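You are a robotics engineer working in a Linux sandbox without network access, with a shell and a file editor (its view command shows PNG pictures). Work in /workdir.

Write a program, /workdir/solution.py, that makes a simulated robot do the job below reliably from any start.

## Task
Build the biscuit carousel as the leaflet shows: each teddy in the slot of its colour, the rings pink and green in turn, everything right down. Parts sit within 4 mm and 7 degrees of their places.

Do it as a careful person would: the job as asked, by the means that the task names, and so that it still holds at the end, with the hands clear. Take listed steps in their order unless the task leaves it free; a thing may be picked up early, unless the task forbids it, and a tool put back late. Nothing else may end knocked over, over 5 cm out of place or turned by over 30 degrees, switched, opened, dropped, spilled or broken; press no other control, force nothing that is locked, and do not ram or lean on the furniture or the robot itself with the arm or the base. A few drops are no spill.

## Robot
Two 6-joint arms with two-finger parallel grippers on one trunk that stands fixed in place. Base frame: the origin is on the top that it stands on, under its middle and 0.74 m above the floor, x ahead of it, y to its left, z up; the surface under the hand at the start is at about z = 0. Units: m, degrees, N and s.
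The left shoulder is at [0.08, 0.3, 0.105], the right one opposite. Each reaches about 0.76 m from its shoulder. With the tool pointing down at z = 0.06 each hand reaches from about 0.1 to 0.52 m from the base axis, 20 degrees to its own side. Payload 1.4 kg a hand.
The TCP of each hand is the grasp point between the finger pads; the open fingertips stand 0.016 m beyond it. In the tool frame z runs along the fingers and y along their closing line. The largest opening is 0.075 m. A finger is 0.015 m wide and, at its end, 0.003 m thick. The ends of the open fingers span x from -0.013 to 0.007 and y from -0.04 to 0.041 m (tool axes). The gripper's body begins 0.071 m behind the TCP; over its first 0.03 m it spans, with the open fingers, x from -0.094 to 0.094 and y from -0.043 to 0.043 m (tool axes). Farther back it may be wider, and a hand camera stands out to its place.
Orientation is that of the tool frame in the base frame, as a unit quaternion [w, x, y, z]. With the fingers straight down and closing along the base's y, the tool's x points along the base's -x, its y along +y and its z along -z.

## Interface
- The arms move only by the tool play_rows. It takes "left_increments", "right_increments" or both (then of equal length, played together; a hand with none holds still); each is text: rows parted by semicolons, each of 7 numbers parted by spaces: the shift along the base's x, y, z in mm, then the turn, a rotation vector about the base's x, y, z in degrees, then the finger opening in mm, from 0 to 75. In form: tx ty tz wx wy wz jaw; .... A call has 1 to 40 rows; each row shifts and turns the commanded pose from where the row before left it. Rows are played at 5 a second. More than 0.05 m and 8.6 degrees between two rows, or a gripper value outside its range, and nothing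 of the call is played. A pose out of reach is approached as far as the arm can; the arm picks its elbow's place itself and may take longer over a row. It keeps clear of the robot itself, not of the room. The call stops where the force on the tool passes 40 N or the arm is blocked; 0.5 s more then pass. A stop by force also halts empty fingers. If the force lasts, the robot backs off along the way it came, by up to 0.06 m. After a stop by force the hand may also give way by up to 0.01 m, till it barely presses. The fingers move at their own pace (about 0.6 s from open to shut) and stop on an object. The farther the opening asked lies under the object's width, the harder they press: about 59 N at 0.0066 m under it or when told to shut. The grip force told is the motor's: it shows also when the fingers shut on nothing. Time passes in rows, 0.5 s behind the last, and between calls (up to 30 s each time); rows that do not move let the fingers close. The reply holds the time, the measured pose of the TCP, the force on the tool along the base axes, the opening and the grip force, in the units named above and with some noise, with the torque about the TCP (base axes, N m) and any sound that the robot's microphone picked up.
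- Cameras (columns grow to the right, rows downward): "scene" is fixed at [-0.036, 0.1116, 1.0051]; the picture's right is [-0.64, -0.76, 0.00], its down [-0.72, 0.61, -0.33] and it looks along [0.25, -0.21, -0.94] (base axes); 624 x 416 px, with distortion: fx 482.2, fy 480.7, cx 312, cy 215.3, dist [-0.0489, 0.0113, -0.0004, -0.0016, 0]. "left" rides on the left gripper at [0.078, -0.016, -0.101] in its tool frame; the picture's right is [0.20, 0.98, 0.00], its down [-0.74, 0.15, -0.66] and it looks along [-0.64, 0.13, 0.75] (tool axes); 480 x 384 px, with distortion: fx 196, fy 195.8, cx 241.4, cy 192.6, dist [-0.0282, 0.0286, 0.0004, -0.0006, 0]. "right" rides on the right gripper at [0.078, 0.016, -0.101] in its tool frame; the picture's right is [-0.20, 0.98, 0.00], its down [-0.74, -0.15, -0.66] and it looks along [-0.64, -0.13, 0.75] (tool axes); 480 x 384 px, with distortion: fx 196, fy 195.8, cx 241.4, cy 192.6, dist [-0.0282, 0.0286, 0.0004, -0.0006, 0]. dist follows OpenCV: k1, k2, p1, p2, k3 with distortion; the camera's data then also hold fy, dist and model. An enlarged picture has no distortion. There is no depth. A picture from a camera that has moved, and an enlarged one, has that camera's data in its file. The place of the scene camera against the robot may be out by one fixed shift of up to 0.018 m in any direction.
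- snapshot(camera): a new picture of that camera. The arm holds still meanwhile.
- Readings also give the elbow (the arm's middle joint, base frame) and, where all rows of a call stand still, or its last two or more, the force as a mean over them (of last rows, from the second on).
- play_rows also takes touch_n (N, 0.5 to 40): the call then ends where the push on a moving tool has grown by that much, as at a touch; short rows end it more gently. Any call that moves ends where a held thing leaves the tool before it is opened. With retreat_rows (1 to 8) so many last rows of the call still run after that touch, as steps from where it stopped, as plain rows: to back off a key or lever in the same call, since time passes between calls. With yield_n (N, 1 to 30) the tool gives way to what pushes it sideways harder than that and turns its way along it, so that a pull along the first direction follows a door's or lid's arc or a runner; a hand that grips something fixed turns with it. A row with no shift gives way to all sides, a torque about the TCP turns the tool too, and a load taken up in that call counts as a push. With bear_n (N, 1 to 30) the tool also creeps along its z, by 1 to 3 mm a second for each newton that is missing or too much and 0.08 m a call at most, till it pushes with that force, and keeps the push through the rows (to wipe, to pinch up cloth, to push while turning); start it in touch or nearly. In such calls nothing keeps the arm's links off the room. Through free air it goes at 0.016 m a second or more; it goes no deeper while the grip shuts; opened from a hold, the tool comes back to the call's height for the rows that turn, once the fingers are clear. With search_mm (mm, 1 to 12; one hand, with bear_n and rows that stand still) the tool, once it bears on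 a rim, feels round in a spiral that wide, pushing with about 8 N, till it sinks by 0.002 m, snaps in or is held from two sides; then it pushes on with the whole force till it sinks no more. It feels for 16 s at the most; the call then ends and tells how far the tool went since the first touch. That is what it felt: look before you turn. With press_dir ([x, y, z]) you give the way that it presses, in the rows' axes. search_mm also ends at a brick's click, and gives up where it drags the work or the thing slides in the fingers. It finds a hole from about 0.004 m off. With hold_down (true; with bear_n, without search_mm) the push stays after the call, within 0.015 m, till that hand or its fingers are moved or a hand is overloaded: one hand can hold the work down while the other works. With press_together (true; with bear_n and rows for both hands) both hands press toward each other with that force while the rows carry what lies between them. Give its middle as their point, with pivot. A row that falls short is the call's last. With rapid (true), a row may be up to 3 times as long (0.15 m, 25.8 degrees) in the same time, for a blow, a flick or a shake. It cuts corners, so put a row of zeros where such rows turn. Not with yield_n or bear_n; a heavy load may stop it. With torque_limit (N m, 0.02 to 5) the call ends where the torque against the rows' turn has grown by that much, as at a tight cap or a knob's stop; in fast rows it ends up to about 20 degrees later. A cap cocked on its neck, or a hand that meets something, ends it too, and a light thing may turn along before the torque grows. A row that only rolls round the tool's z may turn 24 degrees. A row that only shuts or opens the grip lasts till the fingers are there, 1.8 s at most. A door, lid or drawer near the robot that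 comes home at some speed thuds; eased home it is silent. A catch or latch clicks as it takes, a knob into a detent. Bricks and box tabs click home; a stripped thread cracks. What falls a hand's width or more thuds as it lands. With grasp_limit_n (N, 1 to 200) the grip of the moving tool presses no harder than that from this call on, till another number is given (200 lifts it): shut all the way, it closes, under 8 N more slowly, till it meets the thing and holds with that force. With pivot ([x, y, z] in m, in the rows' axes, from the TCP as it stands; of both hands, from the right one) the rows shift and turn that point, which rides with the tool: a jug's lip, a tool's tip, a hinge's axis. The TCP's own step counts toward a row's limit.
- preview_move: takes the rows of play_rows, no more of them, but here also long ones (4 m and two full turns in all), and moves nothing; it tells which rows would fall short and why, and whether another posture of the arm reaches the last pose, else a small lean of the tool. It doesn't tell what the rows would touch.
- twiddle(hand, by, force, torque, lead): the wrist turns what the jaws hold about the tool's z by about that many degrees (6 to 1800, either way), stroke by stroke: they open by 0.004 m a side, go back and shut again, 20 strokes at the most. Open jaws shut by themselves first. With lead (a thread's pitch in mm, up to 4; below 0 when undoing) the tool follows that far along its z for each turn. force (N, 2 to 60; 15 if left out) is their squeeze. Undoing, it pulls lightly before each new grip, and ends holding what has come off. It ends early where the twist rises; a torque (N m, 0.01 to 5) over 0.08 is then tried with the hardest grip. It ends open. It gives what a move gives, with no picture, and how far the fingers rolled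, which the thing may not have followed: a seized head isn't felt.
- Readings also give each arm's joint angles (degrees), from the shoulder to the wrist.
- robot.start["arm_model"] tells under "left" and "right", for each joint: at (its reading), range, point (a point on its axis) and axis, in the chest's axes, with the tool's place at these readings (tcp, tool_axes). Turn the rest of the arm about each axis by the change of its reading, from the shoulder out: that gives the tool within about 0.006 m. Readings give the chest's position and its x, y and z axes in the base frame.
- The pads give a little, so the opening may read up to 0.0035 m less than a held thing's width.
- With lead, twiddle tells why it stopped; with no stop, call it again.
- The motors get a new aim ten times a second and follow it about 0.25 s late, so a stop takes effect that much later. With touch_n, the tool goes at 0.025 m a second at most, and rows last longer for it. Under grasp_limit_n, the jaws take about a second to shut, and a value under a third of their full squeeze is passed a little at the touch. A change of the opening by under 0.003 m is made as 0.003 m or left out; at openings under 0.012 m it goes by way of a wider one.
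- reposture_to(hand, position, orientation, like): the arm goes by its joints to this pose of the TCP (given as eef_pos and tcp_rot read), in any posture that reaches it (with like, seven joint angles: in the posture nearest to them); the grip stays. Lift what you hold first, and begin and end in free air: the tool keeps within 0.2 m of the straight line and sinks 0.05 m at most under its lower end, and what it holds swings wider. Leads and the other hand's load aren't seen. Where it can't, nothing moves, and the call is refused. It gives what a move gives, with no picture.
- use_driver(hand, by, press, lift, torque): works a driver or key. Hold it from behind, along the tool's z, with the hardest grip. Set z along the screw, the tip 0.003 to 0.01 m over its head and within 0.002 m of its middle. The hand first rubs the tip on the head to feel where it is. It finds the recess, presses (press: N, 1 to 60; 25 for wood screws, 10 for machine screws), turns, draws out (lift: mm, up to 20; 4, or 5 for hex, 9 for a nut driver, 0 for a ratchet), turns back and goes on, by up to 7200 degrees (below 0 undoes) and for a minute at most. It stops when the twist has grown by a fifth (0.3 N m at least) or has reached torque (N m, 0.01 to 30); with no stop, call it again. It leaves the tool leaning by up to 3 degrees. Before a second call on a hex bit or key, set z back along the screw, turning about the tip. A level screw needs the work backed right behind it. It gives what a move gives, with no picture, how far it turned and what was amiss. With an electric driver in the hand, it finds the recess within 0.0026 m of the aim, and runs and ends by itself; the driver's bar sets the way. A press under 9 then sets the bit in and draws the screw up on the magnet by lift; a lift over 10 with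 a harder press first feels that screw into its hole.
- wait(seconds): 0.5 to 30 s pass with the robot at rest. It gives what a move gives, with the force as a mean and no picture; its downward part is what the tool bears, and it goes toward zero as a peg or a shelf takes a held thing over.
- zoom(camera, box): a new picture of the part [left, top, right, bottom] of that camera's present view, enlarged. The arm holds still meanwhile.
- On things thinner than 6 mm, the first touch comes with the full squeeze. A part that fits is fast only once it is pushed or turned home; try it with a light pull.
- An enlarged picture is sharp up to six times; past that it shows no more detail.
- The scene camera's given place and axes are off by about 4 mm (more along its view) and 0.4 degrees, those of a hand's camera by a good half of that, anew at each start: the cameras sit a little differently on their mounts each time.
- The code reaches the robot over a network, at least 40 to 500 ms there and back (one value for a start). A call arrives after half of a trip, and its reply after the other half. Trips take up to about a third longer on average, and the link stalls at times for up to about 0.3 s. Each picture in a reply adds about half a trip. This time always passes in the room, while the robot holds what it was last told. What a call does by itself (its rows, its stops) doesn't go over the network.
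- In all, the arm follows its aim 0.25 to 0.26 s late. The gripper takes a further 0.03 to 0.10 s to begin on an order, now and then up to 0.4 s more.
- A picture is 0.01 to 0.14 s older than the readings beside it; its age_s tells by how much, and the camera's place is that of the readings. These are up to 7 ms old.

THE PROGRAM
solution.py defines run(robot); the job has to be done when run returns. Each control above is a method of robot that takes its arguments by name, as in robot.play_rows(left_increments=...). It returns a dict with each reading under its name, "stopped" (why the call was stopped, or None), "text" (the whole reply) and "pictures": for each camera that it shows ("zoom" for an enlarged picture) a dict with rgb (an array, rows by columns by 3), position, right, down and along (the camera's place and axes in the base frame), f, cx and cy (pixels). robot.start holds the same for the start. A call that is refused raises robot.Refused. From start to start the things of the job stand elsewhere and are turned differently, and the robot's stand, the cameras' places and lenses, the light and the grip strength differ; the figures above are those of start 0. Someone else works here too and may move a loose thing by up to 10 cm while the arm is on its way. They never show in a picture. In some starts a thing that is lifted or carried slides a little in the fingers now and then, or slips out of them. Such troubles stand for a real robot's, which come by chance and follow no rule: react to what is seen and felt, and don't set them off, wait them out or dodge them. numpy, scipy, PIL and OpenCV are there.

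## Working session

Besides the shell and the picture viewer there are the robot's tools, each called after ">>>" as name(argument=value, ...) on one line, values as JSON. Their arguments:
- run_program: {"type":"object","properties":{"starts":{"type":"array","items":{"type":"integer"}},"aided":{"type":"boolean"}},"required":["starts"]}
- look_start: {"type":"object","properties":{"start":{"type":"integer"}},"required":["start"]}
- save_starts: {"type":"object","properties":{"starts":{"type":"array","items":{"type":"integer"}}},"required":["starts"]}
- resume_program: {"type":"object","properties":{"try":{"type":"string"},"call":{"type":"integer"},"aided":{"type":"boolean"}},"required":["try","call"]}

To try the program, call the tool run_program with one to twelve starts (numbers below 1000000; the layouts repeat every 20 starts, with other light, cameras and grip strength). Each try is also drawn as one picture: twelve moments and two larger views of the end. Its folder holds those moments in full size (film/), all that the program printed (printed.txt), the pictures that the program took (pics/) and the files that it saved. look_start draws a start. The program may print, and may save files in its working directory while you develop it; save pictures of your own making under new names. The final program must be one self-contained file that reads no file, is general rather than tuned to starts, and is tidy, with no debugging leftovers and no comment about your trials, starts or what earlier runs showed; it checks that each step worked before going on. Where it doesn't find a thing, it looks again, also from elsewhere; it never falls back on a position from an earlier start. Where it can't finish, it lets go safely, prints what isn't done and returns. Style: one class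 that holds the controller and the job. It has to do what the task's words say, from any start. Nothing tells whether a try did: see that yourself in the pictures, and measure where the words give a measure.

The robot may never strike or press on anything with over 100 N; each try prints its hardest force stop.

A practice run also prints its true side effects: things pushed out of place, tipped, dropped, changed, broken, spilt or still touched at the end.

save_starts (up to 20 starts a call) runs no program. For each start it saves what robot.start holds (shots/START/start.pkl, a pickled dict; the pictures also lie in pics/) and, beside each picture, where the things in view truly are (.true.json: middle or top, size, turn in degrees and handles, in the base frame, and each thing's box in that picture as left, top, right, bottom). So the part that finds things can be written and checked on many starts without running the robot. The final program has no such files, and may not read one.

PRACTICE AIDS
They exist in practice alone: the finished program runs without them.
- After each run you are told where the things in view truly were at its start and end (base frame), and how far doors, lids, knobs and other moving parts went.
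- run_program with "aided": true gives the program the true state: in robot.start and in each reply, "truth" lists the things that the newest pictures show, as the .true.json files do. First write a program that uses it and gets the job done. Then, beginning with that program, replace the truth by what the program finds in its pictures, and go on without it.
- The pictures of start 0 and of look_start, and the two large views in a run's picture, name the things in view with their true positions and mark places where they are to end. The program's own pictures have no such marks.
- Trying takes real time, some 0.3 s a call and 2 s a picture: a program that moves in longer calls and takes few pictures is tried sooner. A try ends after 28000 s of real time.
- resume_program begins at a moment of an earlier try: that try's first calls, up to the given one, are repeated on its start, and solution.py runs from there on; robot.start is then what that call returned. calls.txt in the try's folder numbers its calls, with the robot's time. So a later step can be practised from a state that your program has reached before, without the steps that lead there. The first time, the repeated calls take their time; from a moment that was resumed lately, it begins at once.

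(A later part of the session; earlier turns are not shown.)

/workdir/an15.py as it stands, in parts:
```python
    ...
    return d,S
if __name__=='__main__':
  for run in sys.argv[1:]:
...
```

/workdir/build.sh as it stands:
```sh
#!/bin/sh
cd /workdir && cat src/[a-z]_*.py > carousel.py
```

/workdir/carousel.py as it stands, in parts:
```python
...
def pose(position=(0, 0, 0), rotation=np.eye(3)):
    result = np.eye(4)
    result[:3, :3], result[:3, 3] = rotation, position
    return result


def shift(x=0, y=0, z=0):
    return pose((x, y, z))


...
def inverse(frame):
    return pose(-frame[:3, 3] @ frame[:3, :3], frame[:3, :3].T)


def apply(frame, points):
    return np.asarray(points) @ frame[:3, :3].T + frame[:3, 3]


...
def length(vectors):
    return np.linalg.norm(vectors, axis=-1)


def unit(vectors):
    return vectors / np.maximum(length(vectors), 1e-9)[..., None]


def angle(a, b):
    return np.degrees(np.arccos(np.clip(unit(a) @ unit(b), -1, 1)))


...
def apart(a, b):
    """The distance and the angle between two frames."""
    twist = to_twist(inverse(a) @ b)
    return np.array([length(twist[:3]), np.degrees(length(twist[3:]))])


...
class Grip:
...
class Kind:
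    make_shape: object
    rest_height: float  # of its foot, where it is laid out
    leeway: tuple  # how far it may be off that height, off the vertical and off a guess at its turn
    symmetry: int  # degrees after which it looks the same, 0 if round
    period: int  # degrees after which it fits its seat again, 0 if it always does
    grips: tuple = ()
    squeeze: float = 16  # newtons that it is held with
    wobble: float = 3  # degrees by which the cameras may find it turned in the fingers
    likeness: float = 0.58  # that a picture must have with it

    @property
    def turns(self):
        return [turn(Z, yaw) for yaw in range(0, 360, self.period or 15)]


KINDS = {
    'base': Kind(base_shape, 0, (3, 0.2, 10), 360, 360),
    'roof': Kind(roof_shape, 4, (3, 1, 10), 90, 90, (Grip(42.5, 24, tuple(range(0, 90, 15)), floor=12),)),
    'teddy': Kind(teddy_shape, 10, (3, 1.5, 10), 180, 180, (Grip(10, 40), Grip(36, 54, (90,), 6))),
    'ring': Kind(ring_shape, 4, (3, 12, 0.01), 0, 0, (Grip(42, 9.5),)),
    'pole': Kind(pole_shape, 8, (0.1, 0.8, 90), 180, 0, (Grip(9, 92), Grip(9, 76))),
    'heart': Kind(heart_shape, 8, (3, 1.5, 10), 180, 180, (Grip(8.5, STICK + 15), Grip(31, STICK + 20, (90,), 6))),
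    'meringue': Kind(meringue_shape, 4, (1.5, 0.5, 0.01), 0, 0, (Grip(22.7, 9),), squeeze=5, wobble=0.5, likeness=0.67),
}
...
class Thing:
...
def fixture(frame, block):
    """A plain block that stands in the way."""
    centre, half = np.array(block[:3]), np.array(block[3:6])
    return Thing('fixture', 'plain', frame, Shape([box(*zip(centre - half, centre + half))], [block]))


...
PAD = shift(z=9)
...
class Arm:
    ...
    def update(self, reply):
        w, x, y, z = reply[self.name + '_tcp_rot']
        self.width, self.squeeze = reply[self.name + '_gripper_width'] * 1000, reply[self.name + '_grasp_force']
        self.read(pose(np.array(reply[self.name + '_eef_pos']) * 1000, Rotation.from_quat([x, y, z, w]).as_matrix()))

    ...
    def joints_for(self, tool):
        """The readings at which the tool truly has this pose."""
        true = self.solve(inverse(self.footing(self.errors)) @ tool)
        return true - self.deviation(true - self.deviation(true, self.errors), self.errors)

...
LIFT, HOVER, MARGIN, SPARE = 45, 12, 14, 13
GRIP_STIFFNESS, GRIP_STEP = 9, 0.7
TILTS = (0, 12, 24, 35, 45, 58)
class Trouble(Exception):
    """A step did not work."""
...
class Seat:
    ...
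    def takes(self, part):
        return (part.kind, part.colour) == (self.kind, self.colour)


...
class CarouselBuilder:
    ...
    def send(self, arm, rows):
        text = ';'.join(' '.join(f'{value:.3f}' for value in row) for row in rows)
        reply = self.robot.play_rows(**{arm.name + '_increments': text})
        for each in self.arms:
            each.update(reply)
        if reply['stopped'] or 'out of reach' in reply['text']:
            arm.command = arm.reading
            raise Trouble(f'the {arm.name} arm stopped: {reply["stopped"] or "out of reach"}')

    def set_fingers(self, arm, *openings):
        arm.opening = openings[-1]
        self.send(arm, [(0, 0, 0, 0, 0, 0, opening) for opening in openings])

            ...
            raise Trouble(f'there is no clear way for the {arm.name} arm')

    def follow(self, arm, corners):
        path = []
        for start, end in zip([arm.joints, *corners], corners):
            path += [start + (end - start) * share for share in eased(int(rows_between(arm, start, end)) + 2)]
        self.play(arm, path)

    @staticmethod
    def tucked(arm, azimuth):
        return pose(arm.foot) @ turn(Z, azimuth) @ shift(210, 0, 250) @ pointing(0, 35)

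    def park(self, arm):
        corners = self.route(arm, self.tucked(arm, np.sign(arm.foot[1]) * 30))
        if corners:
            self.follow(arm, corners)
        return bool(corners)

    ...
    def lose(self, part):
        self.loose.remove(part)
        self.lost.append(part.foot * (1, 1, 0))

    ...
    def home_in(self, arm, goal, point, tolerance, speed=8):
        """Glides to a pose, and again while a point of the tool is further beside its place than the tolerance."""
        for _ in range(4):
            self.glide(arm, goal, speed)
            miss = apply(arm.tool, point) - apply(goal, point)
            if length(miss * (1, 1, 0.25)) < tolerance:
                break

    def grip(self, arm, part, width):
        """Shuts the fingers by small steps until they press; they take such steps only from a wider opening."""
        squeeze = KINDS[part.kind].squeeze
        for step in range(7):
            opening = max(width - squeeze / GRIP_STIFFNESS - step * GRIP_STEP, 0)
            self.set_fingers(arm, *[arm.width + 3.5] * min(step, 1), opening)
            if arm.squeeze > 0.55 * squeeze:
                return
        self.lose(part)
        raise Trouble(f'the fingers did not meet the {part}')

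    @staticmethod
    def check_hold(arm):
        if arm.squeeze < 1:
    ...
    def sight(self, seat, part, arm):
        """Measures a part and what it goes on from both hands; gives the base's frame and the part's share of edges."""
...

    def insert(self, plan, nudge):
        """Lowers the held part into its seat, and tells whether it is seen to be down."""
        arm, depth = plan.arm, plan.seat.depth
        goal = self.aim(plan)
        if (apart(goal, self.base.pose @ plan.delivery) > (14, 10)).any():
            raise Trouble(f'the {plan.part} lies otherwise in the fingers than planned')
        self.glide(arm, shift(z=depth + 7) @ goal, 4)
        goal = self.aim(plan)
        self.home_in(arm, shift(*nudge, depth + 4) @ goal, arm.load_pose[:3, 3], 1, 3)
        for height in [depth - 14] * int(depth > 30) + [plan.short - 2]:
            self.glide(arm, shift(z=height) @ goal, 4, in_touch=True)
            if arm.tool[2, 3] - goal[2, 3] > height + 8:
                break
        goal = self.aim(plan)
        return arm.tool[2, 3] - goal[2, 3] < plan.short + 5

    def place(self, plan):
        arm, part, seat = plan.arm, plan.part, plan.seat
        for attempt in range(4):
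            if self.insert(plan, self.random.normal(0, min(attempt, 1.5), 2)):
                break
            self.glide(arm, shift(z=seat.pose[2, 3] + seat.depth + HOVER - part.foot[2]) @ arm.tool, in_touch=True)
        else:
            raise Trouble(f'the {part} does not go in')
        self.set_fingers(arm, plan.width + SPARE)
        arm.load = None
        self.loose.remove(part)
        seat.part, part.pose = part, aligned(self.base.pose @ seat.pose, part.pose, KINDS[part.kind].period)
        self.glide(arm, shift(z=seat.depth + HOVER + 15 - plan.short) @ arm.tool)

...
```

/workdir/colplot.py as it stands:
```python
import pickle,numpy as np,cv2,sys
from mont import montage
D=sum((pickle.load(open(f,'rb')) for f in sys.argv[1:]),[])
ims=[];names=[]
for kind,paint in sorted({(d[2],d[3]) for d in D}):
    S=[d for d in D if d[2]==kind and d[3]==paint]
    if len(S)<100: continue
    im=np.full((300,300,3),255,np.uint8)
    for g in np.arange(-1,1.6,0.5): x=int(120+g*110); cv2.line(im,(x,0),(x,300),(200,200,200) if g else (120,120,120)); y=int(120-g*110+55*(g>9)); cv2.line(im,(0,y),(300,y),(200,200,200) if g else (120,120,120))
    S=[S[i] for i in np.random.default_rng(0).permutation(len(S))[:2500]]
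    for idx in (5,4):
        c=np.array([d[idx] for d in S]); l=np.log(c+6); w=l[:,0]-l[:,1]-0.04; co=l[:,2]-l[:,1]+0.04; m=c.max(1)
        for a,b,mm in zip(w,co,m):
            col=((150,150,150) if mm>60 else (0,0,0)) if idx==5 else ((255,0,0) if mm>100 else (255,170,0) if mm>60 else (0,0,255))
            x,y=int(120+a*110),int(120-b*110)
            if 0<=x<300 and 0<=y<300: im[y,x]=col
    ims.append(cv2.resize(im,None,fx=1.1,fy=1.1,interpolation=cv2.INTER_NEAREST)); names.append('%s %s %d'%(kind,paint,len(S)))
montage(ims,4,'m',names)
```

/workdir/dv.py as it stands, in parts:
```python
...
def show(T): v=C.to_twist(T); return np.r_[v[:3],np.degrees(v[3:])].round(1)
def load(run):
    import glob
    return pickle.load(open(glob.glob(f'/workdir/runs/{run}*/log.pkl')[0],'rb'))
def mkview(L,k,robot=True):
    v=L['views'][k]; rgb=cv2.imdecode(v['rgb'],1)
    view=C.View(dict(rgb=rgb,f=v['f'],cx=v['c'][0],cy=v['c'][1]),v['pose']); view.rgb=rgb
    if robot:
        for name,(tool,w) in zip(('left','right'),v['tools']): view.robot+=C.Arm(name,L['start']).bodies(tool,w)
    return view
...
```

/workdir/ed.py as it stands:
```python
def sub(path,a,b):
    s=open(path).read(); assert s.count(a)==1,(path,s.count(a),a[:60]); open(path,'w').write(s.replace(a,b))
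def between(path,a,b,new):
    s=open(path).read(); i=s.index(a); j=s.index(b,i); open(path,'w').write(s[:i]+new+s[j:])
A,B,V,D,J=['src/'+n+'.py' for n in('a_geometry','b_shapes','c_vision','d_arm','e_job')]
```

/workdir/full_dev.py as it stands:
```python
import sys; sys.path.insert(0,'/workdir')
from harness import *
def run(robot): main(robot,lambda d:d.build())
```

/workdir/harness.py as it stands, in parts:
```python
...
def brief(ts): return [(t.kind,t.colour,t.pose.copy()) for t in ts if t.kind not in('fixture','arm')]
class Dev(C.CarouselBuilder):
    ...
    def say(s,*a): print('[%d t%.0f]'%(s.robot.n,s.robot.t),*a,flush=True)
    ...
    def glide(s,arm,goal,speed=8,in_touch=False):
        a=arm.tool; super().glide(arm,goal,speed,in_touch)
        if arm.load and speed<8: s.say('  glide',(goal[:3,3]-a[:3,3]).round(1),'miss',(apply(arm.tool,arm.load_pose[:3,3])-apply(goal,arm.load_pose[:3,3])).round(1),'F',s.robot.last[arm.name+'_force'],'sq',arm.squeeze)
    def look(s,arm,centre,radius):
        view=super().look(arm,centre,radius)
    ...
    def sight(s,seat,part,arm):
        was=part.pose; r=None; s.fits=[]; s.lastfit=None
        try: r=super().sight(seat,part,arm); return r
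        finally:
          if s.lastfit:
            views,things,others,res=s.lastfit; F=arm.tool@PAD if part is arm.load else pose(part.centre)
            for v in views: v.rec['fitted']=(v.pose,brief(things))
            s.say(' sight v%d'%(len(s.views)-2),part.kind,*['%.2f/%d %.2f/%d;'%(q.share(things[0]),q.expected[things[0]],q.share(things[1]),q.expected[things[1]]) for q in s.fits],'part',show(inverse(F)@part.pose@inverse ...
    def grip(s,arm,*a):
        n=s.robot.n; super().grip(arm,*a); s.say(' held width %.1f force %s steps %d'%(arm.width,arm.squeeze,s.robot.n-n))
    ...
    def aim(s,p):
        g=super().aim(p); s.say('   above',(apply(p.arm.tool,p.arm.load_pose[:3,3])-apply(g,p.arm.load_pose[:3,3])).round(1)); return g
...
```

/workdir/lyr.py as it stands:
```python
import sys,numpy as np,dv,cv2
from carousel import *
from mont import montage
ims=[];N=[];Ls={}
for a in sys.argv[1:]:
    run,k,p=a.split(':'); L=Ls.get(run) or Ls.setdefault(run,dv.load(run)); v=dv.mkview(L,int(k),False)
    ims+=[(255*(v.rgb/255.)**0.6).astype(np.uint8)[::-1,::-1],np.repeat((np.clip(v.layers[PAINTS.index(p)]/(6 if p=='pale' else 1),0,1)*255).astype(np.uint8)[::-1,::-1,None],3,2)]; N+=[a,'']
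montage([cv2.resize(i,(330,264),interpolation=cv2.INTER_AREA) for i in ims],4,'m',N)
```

View /workdir/v/m.png

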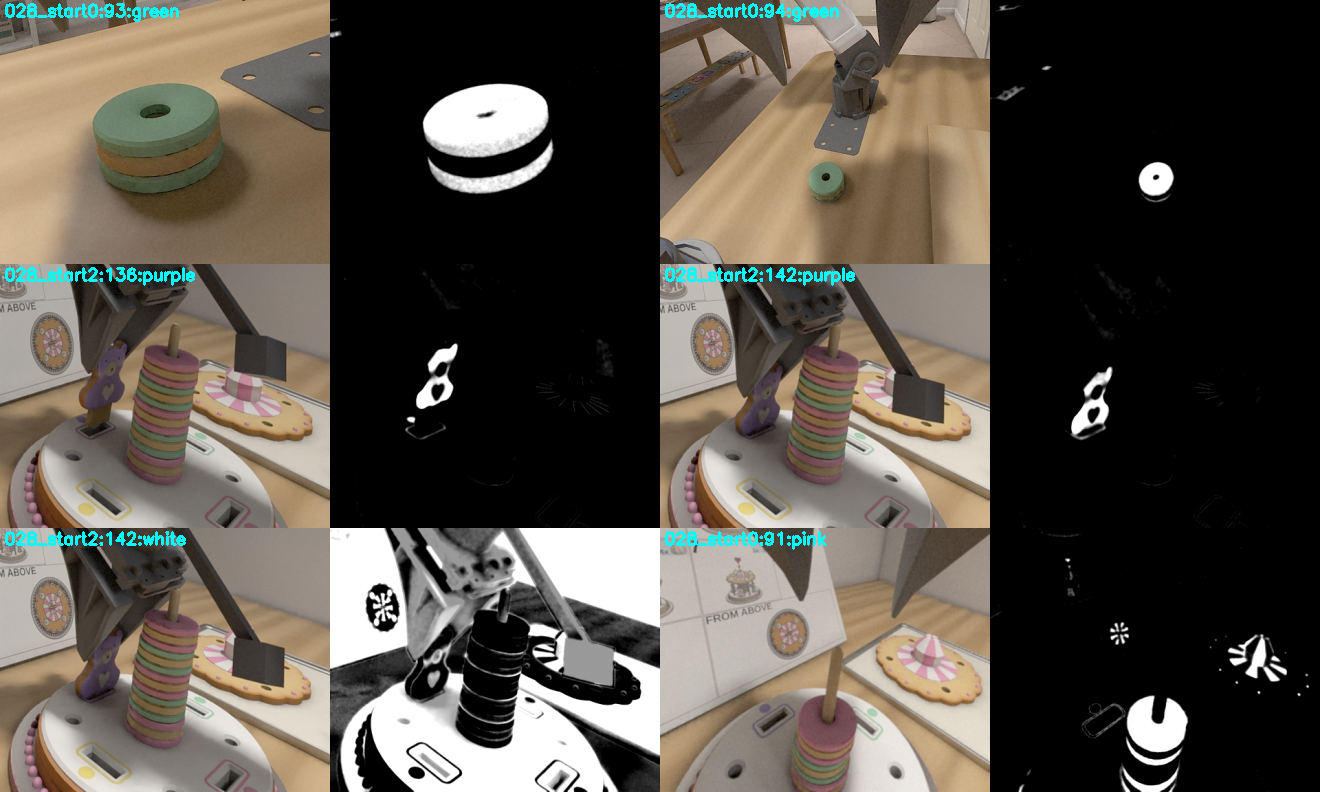

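```bash
cd /workdir; export OMP_NUM_THREADS=1 OPENBLAS_NUM_THREADS=1; cat > bench.py <<'E'
"""replays logged sight() calls"""
import sys,numpy as np,dv,carousel as C
from carousel import *
def builder(L,k):
    r=L['views'][k]; d=CarouselBuilder(type('R',(),dict(start=L['start']))); T=[Thing(*t) for t in r['things']]
    d.base=T[0]; d.loose=T[1:]; d.racks=[fixture(p,tuple(b)) for p,b in r['racks']]; d.surveyed=True
    for a,(tool,w) in zip(d.arms,r['tools']):
        e=next((v['errors'] for v in L['views'][k:k+4] if v['arm']==a.name),None)
        if e is not None: a.errors=e
        a.joints,a.width=a.joints_for(tool),w
    return d
def cases(L):
    V=L['views']; k=0
    while k<len(V)-1:
        if len(V[k].get('fitted',(0,[]))[1])==2 and V[k]['tag']:
            n=k
            while n<len(V) and len(V[n].get('fitted',(0,[]))[1])==2 and V[n]['n']-V[k]['n']==n-k and n-k<V[k].get('count',2): n+=1
            yield k,n; k=n
        else: k+=1
def truth(r,t):
    T=[x for x in r['truth'] or [] if t.kind in x['name']]
    return min(T,key=lambda x:length(np.array(x['centre'])*1000-t.centre)) if T else None
def replay(L,k,n,keep=None):
    r=L['views'][k]; d=builder(L,k); arm=d.arms[r['arm']=='right']; (pk,pc,pp),(ak,_,ap)=r['fitted'][1]
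    last=[e for e in L['log'][:r['n']-(L['views'][0]['n']-1 if False else 0)] if e['name']=='play_rows']
    held=r.get('held',None)
    if held is None: held=last[-1]['r'][arm.name+'_grasp_force']>1
    part=min((t for t in d.loose if (t.kind,t.colour)==(pk,pc)),key=lambda t:length(t.foot-pp[:3,3]))
    seat=min((s for s in d.seats if s.takes(part)),key=lambda s:length((apply(d.base.pose,s.pose[:3,3])-pp[:3,3])*(1,1,0.01)))
    if seat.on: seat.on.part=next(t for t in d.loose if t.kind=='roof')
    if held: arm.load,arm.load_pose=part,inverse(arm.tool)@part.pose
    else: d.loose.remove(part)
    todo=[(L['views'][i],dv.mkview(L,i)) for i in range(k,n)]; used=[]
    def look(a,c,rad):
        q,v=min((x for x in todo if x[0]['arm']==a.name),key=lambda x:abs(x[0]['radius']-rad)); used.append(v); return v
    d.look=look; was=part.pose
    try: frame,share=d.sight(seat,part,arm)
    except Trouble as e: return k,str(part),held,str(e)
    if keep is not None: keep.update(d=d,views=used,part=part,frame=frame,arm=arm,seat=seat)
    tp,tb=truth(r,part),truth(r,d.base); F=arm.tool@PAD
    err=tp and tb and (part.centre-apply(frame,d.base.shape.centre)-(np.array(tp['centre'])-tb['centre'])*1000).round(1)
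    return k,str(part),'H' if held else '-','%.2f'%share,'err',err,'tilt %.1f'%angle(part.pose[:3,2],frame[:3,2]),tp and tp['tilt'],'moved',dv.show(inverse(F)@part.pose@inverse(was)@F)
if __name__=='__main__':
    for run in sys.argv[1:]:
        L=dv.load(run); print(run)
        for k,n in cases(L): print(*replay(L,k,n))
E
(python3 bench.py 028_start1 028_start0 > /tmp/a.txt 2>&1 & python3 bench.py 028_start2 028_start3 > /tmp/b.txt 2>&1; wait); cat /tmp/a.txt /tmp/b.txt | cut -c1-150
```

```text
028_start1
58 pink ring H 0.83 err [ 1.1 -0.5  0.1] tilt 0.5 0 moved [ 0.2 -1.1 -1.3 -0.2  0.1 -0.3]
60 pink ring H 0.82 err [ 0.8 -0.3 -0.2] tilt 4.9 5 moved [ 1.2  0.7 -4.4  0.9 -5.3  0.2]
62 pink ring H 0.84 err [-0.8 -1.2  0.1] tilt 19.1 19 moved [-1.4  1.4 -5.8 -0.  18.5  0.4]
028_start0
60 pink ring H 0.83 err [ 0.5 -0.6 -0.4] tilt 0.3 0 moved [ 0.6 -0.7 -1.4  0.1 -0.4  0.2]
62 pink ring H 0.79 err [ 0.9 -0.5 -0.2] tilt 0.9 1 moved [-0.1 -0.2  0.2  0.6  0.2 -0.6]
64 pink ring H 0.84 err [ 0.3 -0.3 -0.9] tilt 0.8 0 moved [ 0.  -0.  -0.2 -0.3  0.2 -0.1]
66 pink ring - 0.00 err [-184.6   63.9  -26.2] tilt 0.1 0 moved [0. 0. 0. 0. 0. 0.]
71 green ring H 0.88 err [ 1.1 -1.  -1. ] tilt 1.7 1 moved [-0.   0.2 -0.5  0.1  1.1 -0.9]
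73 green ring H 0.88 err [ 0.1 -1.3 -0.4] tilt 1.5 1 moved [-0.1  0.1  1.1  0.4  1.3  0.1]
75 green ring H 0.76 err [ 0.7  0.3 -0.4] tilt 2.2 0 moved [ 0.5 -0.   0.   0.8  2.  -0.8]
77 green ring - 0.00 err [2.3 4.8 0.2] tilt 0.5 0 moved [ 0. -0.  0.  0.  0. -0.]
85 pink ring H 0.78 err [ 0.5 -0.5 -0.4] tilt 1.4 1 moved [-0.8  0.4  0.4  0.6  0.9 -0.1]
87 pink ring H 0.78 err [ 0.9  0.2 -0.8] tilt 1.3 1 moved [ 0.6  0.  -0.8  0.9  0.7 -0.2]
89 pink ring H 0.86 err [-0.5  0.2 -0.5] tilt 1.9 1 moved [ 0.3 -0.3 -0.4  1.4  0.7 -0.7]
91 pink ring - 0.79 err [-0.4  0.6 -0.7] tilt 0.9 0 moved [ 0.7 -2.1  2.  -0.4  1.2 -0.4]
028_start2
62 pink ring H 0.76 err [-0.8 -0.1 -0.2] tilt 0.9 0 moved [ 0.8 -0.3 -1.5 -0.2  0.2  0.6]
64 pink ring H 0.75 err [ 0.3  0.2 -0.3] tilt 0.2 1 moved [ 0.1 -0.4 -0.2  0.5 -0.   0.3]
66 pink ring H 0.86 err [ 0.4 -0.2 -0.5] tilt 1.1 1 moved [ 0.5  0.1 -0.8  0.2  0.4 -0.3]
68 pink ring - 0.00 err [-111.5  -59.9   -4.2] tilt 13.2 0 moved [ 0.  0.  0. -0.  0. -0.]
73 green ring H 0.90 err [ -5.2   0.2 114.8] tilt 0.8 0 moved [ 3.8 -0.4 -1.3 -0.4 -0.4  0.3]
75 green ring H 0.91 err [ -2.2  -0.6 109.5] tilt 0.9 0 moved [ 0.5  0.1 -0.5 -0.3  0.4  0.3]
77 green ring H 0.87 err [ 0.5 -0.7 15.7] tilt 2.4 0 moved [ 0.6  0.1 -0.3 -0.8  2.3  0.6]
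79 green ring - 0.00 err [-0.7 -1.2 -0.7] tilt 0.3 0 moved [ 0.  0. -0.  0. -0. -0.]
84 pink ring H 0.87 err [ -1.4   1.5 116.4] tilt 0.5 0 moved [ 0.  -0.2 -0.2 -0.4  0.6  0.4]
86 pink ring H 0.86 err [ -0.1  -0.4 110.3] tilt 0.9 0 moved [ 0.2 -0.  -0.2  0.   0.3 -0.3]
88 pink ring H 0.85 err [ 0.1 -0.5 31.6] tilt 0.5 0 moved [ 0.1  0.  -0.3 -0.6  0.6 -0.1]
90 pink ring - 0.87 err [-0.4 -0.1 -0.5] tilt 0.6 0 moved [-0.7  1.7  0.9 -0.3  0.5  0.1]
95 green ring H 0.87 err [ 1.   0.1 -1.2] tilt 0.4 0 moved [ 0.9 -0.2 -0.2 -0.1  0.3 -0.4]
97 green ring H 0.90 err [ 0.8  0.2 -1.1] tilt 0.7 1 moved [-0.1 -0.2  0.3  0.3 -0.2 -0.3]
99 green ring H 0.84 err [ 0.6 -0.2 -0.4] tilt 1.2 1 moved [ 0.4  0.3 -0.5 -0.9  0.7  1.1]
101 green ring - 0.81 err [ 0.6 -1.1 16.6] tilt 2.0 0 moved [ 2.7  2.7 -1.8  1.3 -1.8 -0.4]
106 pink ring H 0.81 err [ 2.2 -0.2 -1.7] tilt 0.4 0 moved [-0.7 -0.6  0.8  0.3 -0.2 -0.2]
108 pink ring H 0.82 err [ 3.   0.5 -1.8] tilt 0.2 1 moved [-0.  -0.   0.1  0.1 -0.1 -0.4]
110 pink ring H 0.73 err [ 2.3  0.  -1.2] tilt 0.5 0 moved [ 0.6  0.  -0.7 -0.1  0.5  0.1]
112 pink ring - 0.91 err [ -0.5   0.9 -14.7] tilt 1.5 0 moved [ 1.3  1.8 -2.2 -0.2 -1.5 -0.3]
117 purple teddy H 0.70 err [ 0.5 -0.5 -1.1] tilt 1.9 1 moved [ 0.7 -0.4 -2.7 -1.3 -1.6 -1.3]
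119 purple teddy H 0.77 err [ 0.6  0.2 -0.5] tilt 2.6 2 moved [ 0.7 -0.5  0.5 -2.5 -0.7 -0.1]
121 purple teddy H 0.65 err [ 1.2 -0.4 -0.9] tilt 1.9 1 moved [ 1.  -0.1  0.1 -1.6  1.9 -0.3]
123 purple teddy H 0.70 err [ 1.  -0.2 -0.4] tilt 0.8 1 moved [ 0.9 -0.1 -0.1 -0.6 -0.1 -0.1]
125 purple teddy H 0.73 err [ 0.4 -0.5 -1. ] tilt 1.2 1 moved [ 0.4 -0.   0.5 -0.9 -1.  -0.1]
127 purple teddy H 0.69 err [ 0.5 -0.1 -0.8] tilt 1.5 1 moved [ 0.5 -0.1  0.4 -1.3 -1.1 -0. ]
129 purple teddy H 0.73 err [ 0.7 -0.2 -1.1] tilt 1.3 1 moved [ 0.7  0.1  0.2 -0.3 -1.4  0.1]
131 purple teddy H 0.71 err [ 0.2 -0.3 -0.9] tilt 7.6 7 moved [ 1.1 -0.2 -1.4 -1.5  9.5 -0.1]
133 purple teddy H 0.75 err [ 0.3 -1.  -0.8] tilt 7.4 9 moved [ 2.2  1.  -0.4 -3.3  6.5  1.2]
135 purple teddy H 0.70 err [ 0.5 -0.9 -1. ] tilt 0.5 1 moved [-0.2 -0.   0.1 -0.1 -0.1  0.1]
137 purple teddy H 0.75 err [ 1.  -0.4 -0.5] tilt 0.2 1 moved [ 0.1  0.2 -0.2  0.5 -0.4  0.5]
139 purple teddy H 0.75 err [ 0.9 -0.9 -0.9] tilt 0.5 0 moved [ 0.1  0.  -0.3 -0.2 -0.2 -0.1]
141 purple teddy H 0.61 err [ 1.4 -0.7 -1.2] tilt 2.4 0 moved [ 0.2 -0.2  0.6 -1.8  1.7  0.6]
143 purple teddy H 0.73 err [ 1.  -0.5 -1. ] tilt 1.0 0 moved [ 0.3  0.4 -0.4  0.5 -1.4 -0. ]
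145 purple teddy H 0.70 err [ 0.9 -0.6 -0.6] tilt 1.0 0 moved [ 0.1  0.1 -0.4  0.1 -1.1 -0. ]
147 purple teddy H 0.68 err [-0.1 -0.9 -0.9] tilt 9.5 9 moved [ 1.8 -0.  -1.2 -3.  11.9  0.5]
028_start3
63 pink ring H 0.81 err [ 0.9 -0.3 -0.7] tilt 0.7 0 moved [ 0.4  0.1 -1.4  0.2  0.4 -0.3]
65 pink ring H 0.79 err [ 1.3 -0.6  0. ] tilt 7.0 7 moved [ 0.  -1.1 -3.8 -0.2 -7.1  0.4]
67 pink ring H 0.93 err [-0.7  0.7 -0.5] tilt 1.1 1 moved [ 0.6 -0.1 -1.1 -0.2  0.7  0.2]
69 pink ring - 0.00 err [1.8 2.4 2.8] tilt 0.3 0 moved [ 0.  0.  0. -0.  0. -0.]
74 green ring H 0.77 err [-1.1 -0.3 -0.2] tilt 1.7 1 moved [-0.5 -0.3 -0.9 -1.4  0.6 -0.6]
76 green ring H 0.78 err [ 0.2 -0.4 -0.7] tilt 0.4 0 moved [-0.1 -0.5  0.6  0.5  0.1  0.3]
78 green ring H 0.81 err [-0.9 -0.3 -0.2] tilt 2.0 0 moved [ 0.8 -0.  -1.1 -0.1  2.2  0.9]
80 green ring - 0.00 err [ 3.5 -1.3 -0.1] tilt 0.3 0 moved [ 0.  0. -0. -0.  0. -0.]
85 pink ring H 0.82 err [ 0.1 -0.4 -0.6] tilt 0.2 0 moved [-1.  -0.6 -0.1  0.1  0.7 -0.1]
87 pink ring H 0.82 err [ 0.5 -0.6 -0. ] tilt 1.5 1 moved [ 0.1 -0.5 -0.1  1.2  0.6 -1.2]
89 pink ring H 0.80 err [ 0.2 -0.4 -0.3] tilt 1.1 1 moved [ 0.4 -0.5 -0.3  0.5  1.3 -0.8]
91 pink ring - 0.74 err [-0.5 -0.8 -0.6] tilt 0.1 0 moved [-0.1  1.1  0.2 -0.  -0.1  0. ]
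96 green ring H 0.90 err [ 0.2 -1.4 -0.3] tilt 0.4 0 moved [-0.1  0.1  0.2  0.3  0.9 -0.6]
98 green ring H 0.85 err [ 0.2 -1.3 -0.5] tilt 1.9 1 moved [ 0.1 -0.2  0.9  0.2  1.6 -1. ]
100 green ring H 0.83 err [-0.5 -1.1 -0.4] tilt 2.7 0 moved [ 0.1 -0.4  0.4  1.   2.4 -1.3]
102 green ring - 0.80 err [-0.1  0.1  0.2] tilt 1.8 0 moved [ 5.9 -2.2 -1.8 -0.7 -1.6  0.1]
```

```bash
cd /workdir; export OMP_NUM_THREADS=1 OPENBLAS_NUM_THREADS=1; grep -n -A12 "held width" runs/028_start3/printed.txt | head -16 | cut -c1-200; grep -A14 "held width" runs/028_start1/printed.txt | head -15 | cut -c1-200;  sed -n '/sight v117/,$p' runs/028_start2/printed.txt | grep -v above | cut -c1-190 | head -48
```

```text
22:[125 t328]  held width 41.3 force 10.0 steps 2
23-[129 t335]  sight v63 ring 0.60/285 0.83/257; part [ 1.1  1.4  2.2  0.8  7.3 -0. ] base [-0.3 -1.6 -4.4  0.2  0.2 -0.5] TRUE [ 301. -101.  154.] yaw -16.0 tilt 0
24-[129 t335]    above [  0.4   5.4 117. ]
25-[130 t339]   glide [-2.  -3.4 -7.8] miss [ 0.3 -0.3 -0.4] F [1.9, -3.6, 1.3] sq 10.0
26-[132 t339]  sight v65 ring 0.74/275 0.87/241; part [ 0.9 -1.1 -4.8 -0.7 -7.5 -0.7] base [-1.9  1.3 -2.7  0.3  0.1  0.1] TRUE [ 299. -105.  146.] yaw -16.0 tilt 7
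27-[132 t339]    above [ -0.1  -1.5 110.5]
28-[133 t344]   glide [ 1.4 -0.2 -2.8] miss [ 0.  -1.4 -2.5] F [-1.3, 2.0, -1.3] sq 10.5
29-[134 t346]   glide [-0.2  1.3  2.5] miss [-0.1  0.5 -1.2] F [-0.3, 0.9, -0.7] sq 10.4
30-[135 t348]   glide [ -0.   -0.4 -16.8] miss [ 0.3 -0.6 -0.4] F [-0.3, 1.9, -0.5] sq 9.8
31-[136 t353]   glide [ -0.3   0.6 -82.6] miss [-0.7  0.5 -0.1] F [0.7, 0.1, 1.3] sq 10.1
32-[138 t353]  sight v67 ring 0.75/266 0.74/232; part [ 2.   1.4 -1.1  0.4  3.5  2. ] base [-3.   2.7 -1.7  0.  -0.  -0. ] TRUE [ 300. -104.   41.] yaw -16.0 tilt 1
33-[138 t353]    above [0.2 2.4 4.3]
34-[142 t361]  sight v69 ring 0.90/189 0.88/238; part [-3.   0.5 -2.8  0.2  0.   0.8] base [-2.2  0.8 -2.7  0.  -0.   0.2] TRUE [ 300. -105.   36.] yaw -13.0 tilt 0
--
41:[155 t399]  held width 39.8 force 11.9 steps 1
42-[160 t412]  sight v74 ring 0.65/270 0.83/294; part [ 0.2 -0.3 -1.  -0.9  0.3  0.1] base [ 1.1  0.3 -0.2 -0.1 -0.2 -0.2] TRUE [ 300. -105.   36.] yaw -13.0 tilt 0
[108 t269]  held width 41.2 force 10.9 steps 2
[112 t275]  sight v58 ring 0.57/268 0.84/248; part [ 0.  -1.7  2.1 -0.   5.7  0.7] base [-2.8  3.3 -5.1  0.2  0.2 -0. ] TRUE [331.  73.  16.] yaw -90.0 tilt 0
[112 t275]    above [  3.   -3.6 123.7]
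[113 t278]   glide [ -4.3   3.  -14.5] miss [ 0.1  0.2 -0. ] F [2.1, 0.4, -0.4] sq 11.8
[115 t278]  sight v60 ring 0.66/269 0.85/261; part [ 1.6 -0.4 -1.1  0.4  2.1 -0.2] base [-2.3  1.6 -5.4  0.4 -0.1 -0.3] TRUE [331.  73.  16.] yaw -90.0 tilt 0
[115 t278]    above [ -2.    0.5 109.6]
[116 t281]   glide [ 1.4 -0.9 -3. ] miss [ 1.5 -0.2  2. ] F [1.2, 0.8, 0.8] sq 11.3
[117 t283]   glide [-1.4  0.2 -2. ] miss [-1.1  1.  -1.5] F [0.3, 0.1, 0.4] sq 12.0
[118 t284]   glide [ 1.1 -0.9  1.4] miss [-0.3 -0.8  0.1] F [0.3, -0.2, -1.7] sq 11.2
   STOPPED stopped in row 6 (right hand): the held thing left the tool; the commanded pose is now the measured one
Trying again: the right arm stopped: stopped in row 6 (right hand): the held thing left the tool; the commanded pose is now the measured one.
[119 t286] RECOVER [('left', 'None', 0.1, 75.1), ('right', 'pink ring', 2.1, 39.4)]
[123 t296] PLAN pink ring right cost 9 tilt 52 width 39 short 8 posts 3
[127 t305] MOVEBASE [-6.4  0.3 -3.5  0.2 -0.2  0.6] TRUE [ 368. -104.   65.] yaw -92.0 tilt 0
[127 t305]  sight v62 ring 0.31/259 0.85/269; 0.81/274 0.85/268; part [-0.6  2.  -7.1  0.2 18.1  0.6] base [ 0.  -0.  -3.5  0.2 -0.3  0. ] TRUE [ 368. -105.  156.] yaw -113.0 tilt 19
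[260 t480]  sight v117 teddy 0.37/246 0.77/226; part [ 0.5  0.3 -3.3  0.4 -0.2 -1.5] base [-0.1  0.8 -0.9  0.   0.2  0. ] TRUE [ 408. -261.   78.] yaw -92.0 tilt 1
[261 t482]   glide [  1.9  -2.2 -10.8] miss [ 0.9 -0.5 -1. ] F [1.2, -0.2, 1.4] sq 12.2
[263 t482]  sight v119 teddy 0.36/189 0.79/212; part [-0.  -0.7  0.1 -1.5  0.9  0.2] base [-0.6  1.1 -0.7  0.1  0.2 -0. ] TRUE [ 410. -263.   66.] yaw -94.0 tilt 2
[264 t483]   glide [-1.2  1.7 -1.8] miss [-0.4  0.3  0.3] F [0.4, -0.4, -1.1] sq 11.7
[265 t485]   glide [  0.3  -0.2 -20.3] miss [ 3.1 -1.3  2. ] F [0.8, -0.3, 0.9] sq 11.9
[267 t485]  sight v121 teddy 0.08/166 0.85/192; part [ 0.8  0.4 -1.  -0.1  0.9 -0.3] base [-0.3  0.9 -1.4 -0.1  0.  -0.1] TRUE [ 410. -262.   47.] yaw -94.0 tilt 1
Trying again: the purple teddy is not to be seen in the fingers.
[267 t485] RECOVER [('left', 'None', 0.0, 74.9), ('right', 'purple teddy', 11.9, 36.2)]
[272 t496] PLAN purple teddy right cost 7 tilt 24 width 36 short 0 posts 3
[276 t503]  sight v123 teddy 0.35/239 0.74/214; part [ 0.6  0.1 -0.4  0.4  1.4 -0.1] base [-0.3  0.9 -1.3  0.1  0.2 -0. ] TRUE [ 408. -261.   74.] yaw -94.0 tilt 1
[277 t505]   glide [ 0.4 -1.4 -7.3] miss [ 0.4  1.7 -0.7] F [1.1, -0.2, -0.1] sq 12.5
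[279 t505]  sight v125 teddy 0.16/226 0.78/194; part [ 0.4 -0.2  0.2 -1.9 -1.8 -0.6] base [ 0.   0.7 -0.9 -0.1 -0.   0. ] TRUE [ 410. -260.   66.] yaw -94.0 tilt 1
Trying again: the purple teddy is not to be seen in the fingers.
[279 t505] RECOVER [('left', 'None', 0.1, 74.9), ('right', 'purple teddy', 12.5, 36.0)]
[283 t515] PLAN purple teddy right cost 11 tilt 26 width 36 short 0 posts 3
[287 t521]  sight v127 teddy 0.37/213 0.75/206; 0.39/209 0.75/206; part [ 0.1 -0.2 -0.1 -0.4  0.3  0. ] base [-0.3  0.3 -0.9 -0.   0.2 -0. ] TRUE [ 409. -263.   74.] yaw -94.0 tilt 1
[288 t523]   glide [ 0.2  1.  -6.8] miss [ 0.2 -0.6 -0.6] F [0.2, -1.1, 1.1] sq 12.1
[290 t523]  sight v129 teddy 0.32/204 0.77/197; part [ 0.8 -0.1  0.1 -1.1 -0.5 -0.2] base [-0.5  0.6 -1.1 -0.   0.1  0.1] TRUE [ 409. -263.   67.] yaw -94.0 tilt 1
[291 t525]   glide [ 0.3  1.6 -2. ] miss [-0.  -0.2 -0.4] F [-2.1, -1.7, -1.7] sq 11.9
[292 t527]   glide [ -0.1   0.2 -19.6] miss [10.3 -0.6  8.4] F [0.8, -0.7, 4.4] sq 11.5
[294 t527]  sight v131 teddy 0.15/197 0.79/179; part [ 1.8  0.8 -2.9 -0.7  4.3 -2. ] base [-0.5  1.1 -2.  -0.  -0.   0. ] TRUE [ 414. -262.   55.] yaw -94.0 tilt 7
Trying again: the purple teddy is not to be seen in the fingers.
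[294 t527] RECOVER [('left', 'None', 0.0, 74.9), ('right', 'purple teddy', 11.5, 36.0)]
[299 t538] PLAN purple teddy right cost 15 tilt 25 width 36 short 0 posts 3
[303 t545]  sight v133 teddy 0.46/267 0.77/209; part [ 1.9  0.8 -0.4 -3.2  7.2  1.2] base [ 0.3 -0.2 -1.7 -0.2 -0.1 -0.2] TRUE [ 405. -258.   76.] yaw -95.0 tilt 9
[304 t548]   glide [ 1.3 -1.8 -8.5] miss [-0.3  1.4 -1.3] F [1.1, -0.2, 0.7] sq 11.5
[306 t548]  sight v135 teddy 0.13/203 0.78/184; part [-0.3  0.2 -0.1  0.7  0.9  0.2] base [ 0.5  0.3 -1.2 -0.1 -0.2 -0. ] TRUE [ 409. -261.   66.] yaw -95.0 tilt 1
Trying again: the purple teddy is not to be seen in the fingers.
[306 t548] RECOVER [('left', 'None', 0.1, 74.9), ('right', 'purple teddy', 11.5, 36.0)]
[310 t558] PLAN purple teddy right cost 22 tilt 33 width 36 short 0 posts 3
[314 t564]  sight v137 teddy 0.43/235 0.75/194; part [0.3 0.1 0.2 0.1 0.8 0.6] base [ 0.4  0.2 -1.3  0.   0.  -0.1] TRUE [ 408. -260.   74.] yaw -94.0 tilt 1
[315 t566]   glide [ 0.6 -1.9 -6.3] miss [ 0.   0.4 -0.7] F [2.3, 1.0, 0.5] sq 11.3
[317 t566]  sight v139 teddy 0.27/188 0.78/183; part [-0.2 -0.4 -0.5  0.   0.8  0.3] base [ 0.4  0.6 -1.  -0.  -0.1 -0. ] TRUE [ 409. -262.   67.] yaw -94.0 tilt 0
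[318 t568]   glide [-0.2  0.7 -2.5] miss [-0.3 -0.9 -0.6] F [0.6, 1.1, -0.9] sq 12.0
[319 t570]   glide [  0.5   0.5 -19.4] miss [0.8 0.1 1.7] F [0.0, 1.7, 1.5] sq 11.8
[321 t570]  sight v141 teddy 0.12/180 0.80/164; part [-0.  -0.6 -0.6  0.3  0.4  0.1] base [ 0.1  0.5 -1.2 -0.  -0.1 -0.1] TRUE [ 409. -262.   47.] yaw -94.0 tilt 0
Trying again: the purple teddy is not to be seen in the fingers.
[321 t570] RECOVER [('left', 'None', 0.0, 74.9), ('right', 'purple teddy', 11.8, 36.0)]
[326 t581] PLAN purple teddy right cost 29 tilt 34 width 36 short 0 posts 3
[330 t588]  sight v143 teddy 0.45/220 0.76/189; part [ 0.6 -0.1 -0.1 -0.4 -0.3 -0.1] base [ 0.1  0.3 -1.3 -0.1 -0.1 -0. ] TRUE [ 407. -261.   75.] yaw -94.0 tilt 0
[331 t590]   glide [ 1.8 -0.5 -6.7] miss [ 0.1 -0.1 -0.6] F [0.6, -0.7, 0.6] sq 11.9
[333 t590]  sight v145 teddy 0.27/196 0.78/188; part [-0.2  0.2 -0.4  0.2  0.9  0.3] base [ 0.1  0.8 -1.  -0.  -0.1 -0.1] TRUE [ 409. -262.   67.] yaw -94.0 tilt 0
[334 t592]   glide [-0.3  0.3 -2.6] miss [ 0.8 -0.2  0.7] F [2.5, 0.3, 1.1] sq 11.6
[335 t594]   glide [ -0.7  -0.1 -20.7] miss [13.4 -0.7 10.7] F [0.5, -0.1, 4.0] sq 11.4
[337 t594]  sight v147 teddy 0.15/207 0.78/167; part [ 2.6  0.2 -2.6 -2.   5.6 -0.7] base [ 0.   1.4 -2.6  0.1  0.1 -0.1] TRUE [ 414. -262.   56.] yaw -95.0 tilt 9
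Trying again: the purple teddy is not to be seen in the fingers.
[337 t594] RECOVER [('left', 'None', 0.1, 74.9), ('right', 'purple teddy', 11.4, 36.0)]
Traceback (most recent call last):
```

```bash
cd /workdir; export OMP_NUM_THREADS=1 OPENBLAS_NUM_THREADS=1
python3 - <<'E'
from ed import *
between(J,"    def grip(self","    @staticmethod\n    def check_hold",'''    def grip(self, arm, part, width):
        """Shuts the fingers by small steps until they press; they take such steps only from a wider opening."""
        squeeze = KINDS[part.kind].squeeze
        self.set_fingers(arm, width + 4.5)
        for opening in np.arange(width + 0.8, width - 6, -max(squeeze / GRIP_STIFFNESS, 0.45)):
            with suppress(Trouble):
                self.set_fingers(arm, arm.width + 3.5, opening)
            if arm.squeeze > squeeze:
                return
        self.lose(part)
        raise Trouble(f'the fingers did not meet the {part}')

''')
sub(J,"GRIP_STIFFNESS, GRIP_STEP = 9, 0.7","GRIP_STIFFNESS = 9")
sub(B,"squeeze: float = 16  # newtons that it is held with","squeeze: float = 9  # newtons that it is held with at least")
sub(B,"floor=12),)),","floor=12),), 7.5),")
sub(B,"(Grip(42, 9.5),)),","(Grip(42, 9.5),), 7),")
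sub(B,"squeeze=5,","squeeze=2.7,")
between(J,"    def insert(self","    def place(self",'''    def lower(self, arm, goal, heights):
        """Lowers the load by stages. Where it rubs, the soft arm swerves, so the next stage leans against that."""
        foot, lean = arm.load_pose[:3, 3], np.zeros(2)
        for height in heights:
            self.glide(arm, shift(*lean, height) @ goal, 4, in_touch=True)
            miss = apply(arm.tool, foot) - apply(shift(z=height) @ goal, foot)
            if miss[2] > 7:
                break
            lean = lean - 0.8 * miss[:2] if miss[2] > 2 else lean / 2

    def insert(self, plan, nudge):
        """Lowers the held part into its seat, and tells whether it is seen to be down."""
        arm, depth = plan.arm, plan.seat.depth
        goal = self.aim(plan)
        if (apart(goal, self.base.pose @ plan.delivery) > (14, 10)).any():
            raise Trouble(f'the {plan.part} lies otherwise in the fingers than planned')
        self.glide(arm, shift(z=depth + 7) @ goal, 4)
        goal = shift(*nudge + 0.4 * unit(arm.foot - goal[:3, 3])[:2]) @ self.aim(plan)
        self.home_in(arm, shift(z=depth + 4) @ goal, arm.load_pose[:3, 3], 1, 3)
        self.lower(arm, goal, [*np.arange(depth - 3, max(plan.short + 1, depth - 20), -4.5), plan.short - 1.5])
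        return arm.tool[2, 3] - self.aim(plan)[2, 3] < plan.short + 5

''')
E
./build.sh; python3 - <<'E'
from ed import *
H='harness.py'
sub(H,"        was=part.pose; r=None; s.fits=[]; s.lastfit=None\n","        was=part.pose; r=None; s.fits=[]; s.lastfit=None; k=len(s.views); held=part is arm.load\n")
sub(H,"            for v in views: v.rec['fitted']=(v.pose,brief(things))\n","            for v in views: v.rec['fitted']=(v.pose,brief(things))\n            s.views[k].update(held=held,was=was,seat=s.seats.index(seat),count=len(s.views)-k)\n")
sub(H,"        if arm.load and speed<8: s.say('  glide',(goal[:3,3]-a[:3,3]).round(1),'miss',(apply(arm.tool,arm.load_pose[:3,3])-apply(goal,arm.load_pose[:3,3])).round(1),'F',s.robot.last[arm.name+'_force'],'sq',arm.squeeze)\n",
"        if arm.load and speed<8: print('     %s%s miss'%('T' if in_touch else 'g',(goal[:3,3]-a[:3,3]).round(1)),(apply(arm.tool,arm.load_pose[:3,3])-apply(goal,arm.load_pose[:3,3])).round(1),'Fz',s.robot.last[arm.name+'_force'][2],'sq',arm.squeeze)\n")
sub('bench.py',"""    part=min((t for t in d.loose if (t.kind,t.colour)==(pk,pc)),key=lambda t:length(t.foot-pp[:3,3]))
""","""    if 'was' in r and not held: d.loose.append(Thing(pk,pc,r['was']))
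    part=min((t for t in d.loose if (t.kind,t.colour)==(pk,pc)),key=lambda t:length(t.foot-r.get('was',pp)[:3,3]))
""")
E
cp full_dev.py solution.py
```

```text
(no output)
```

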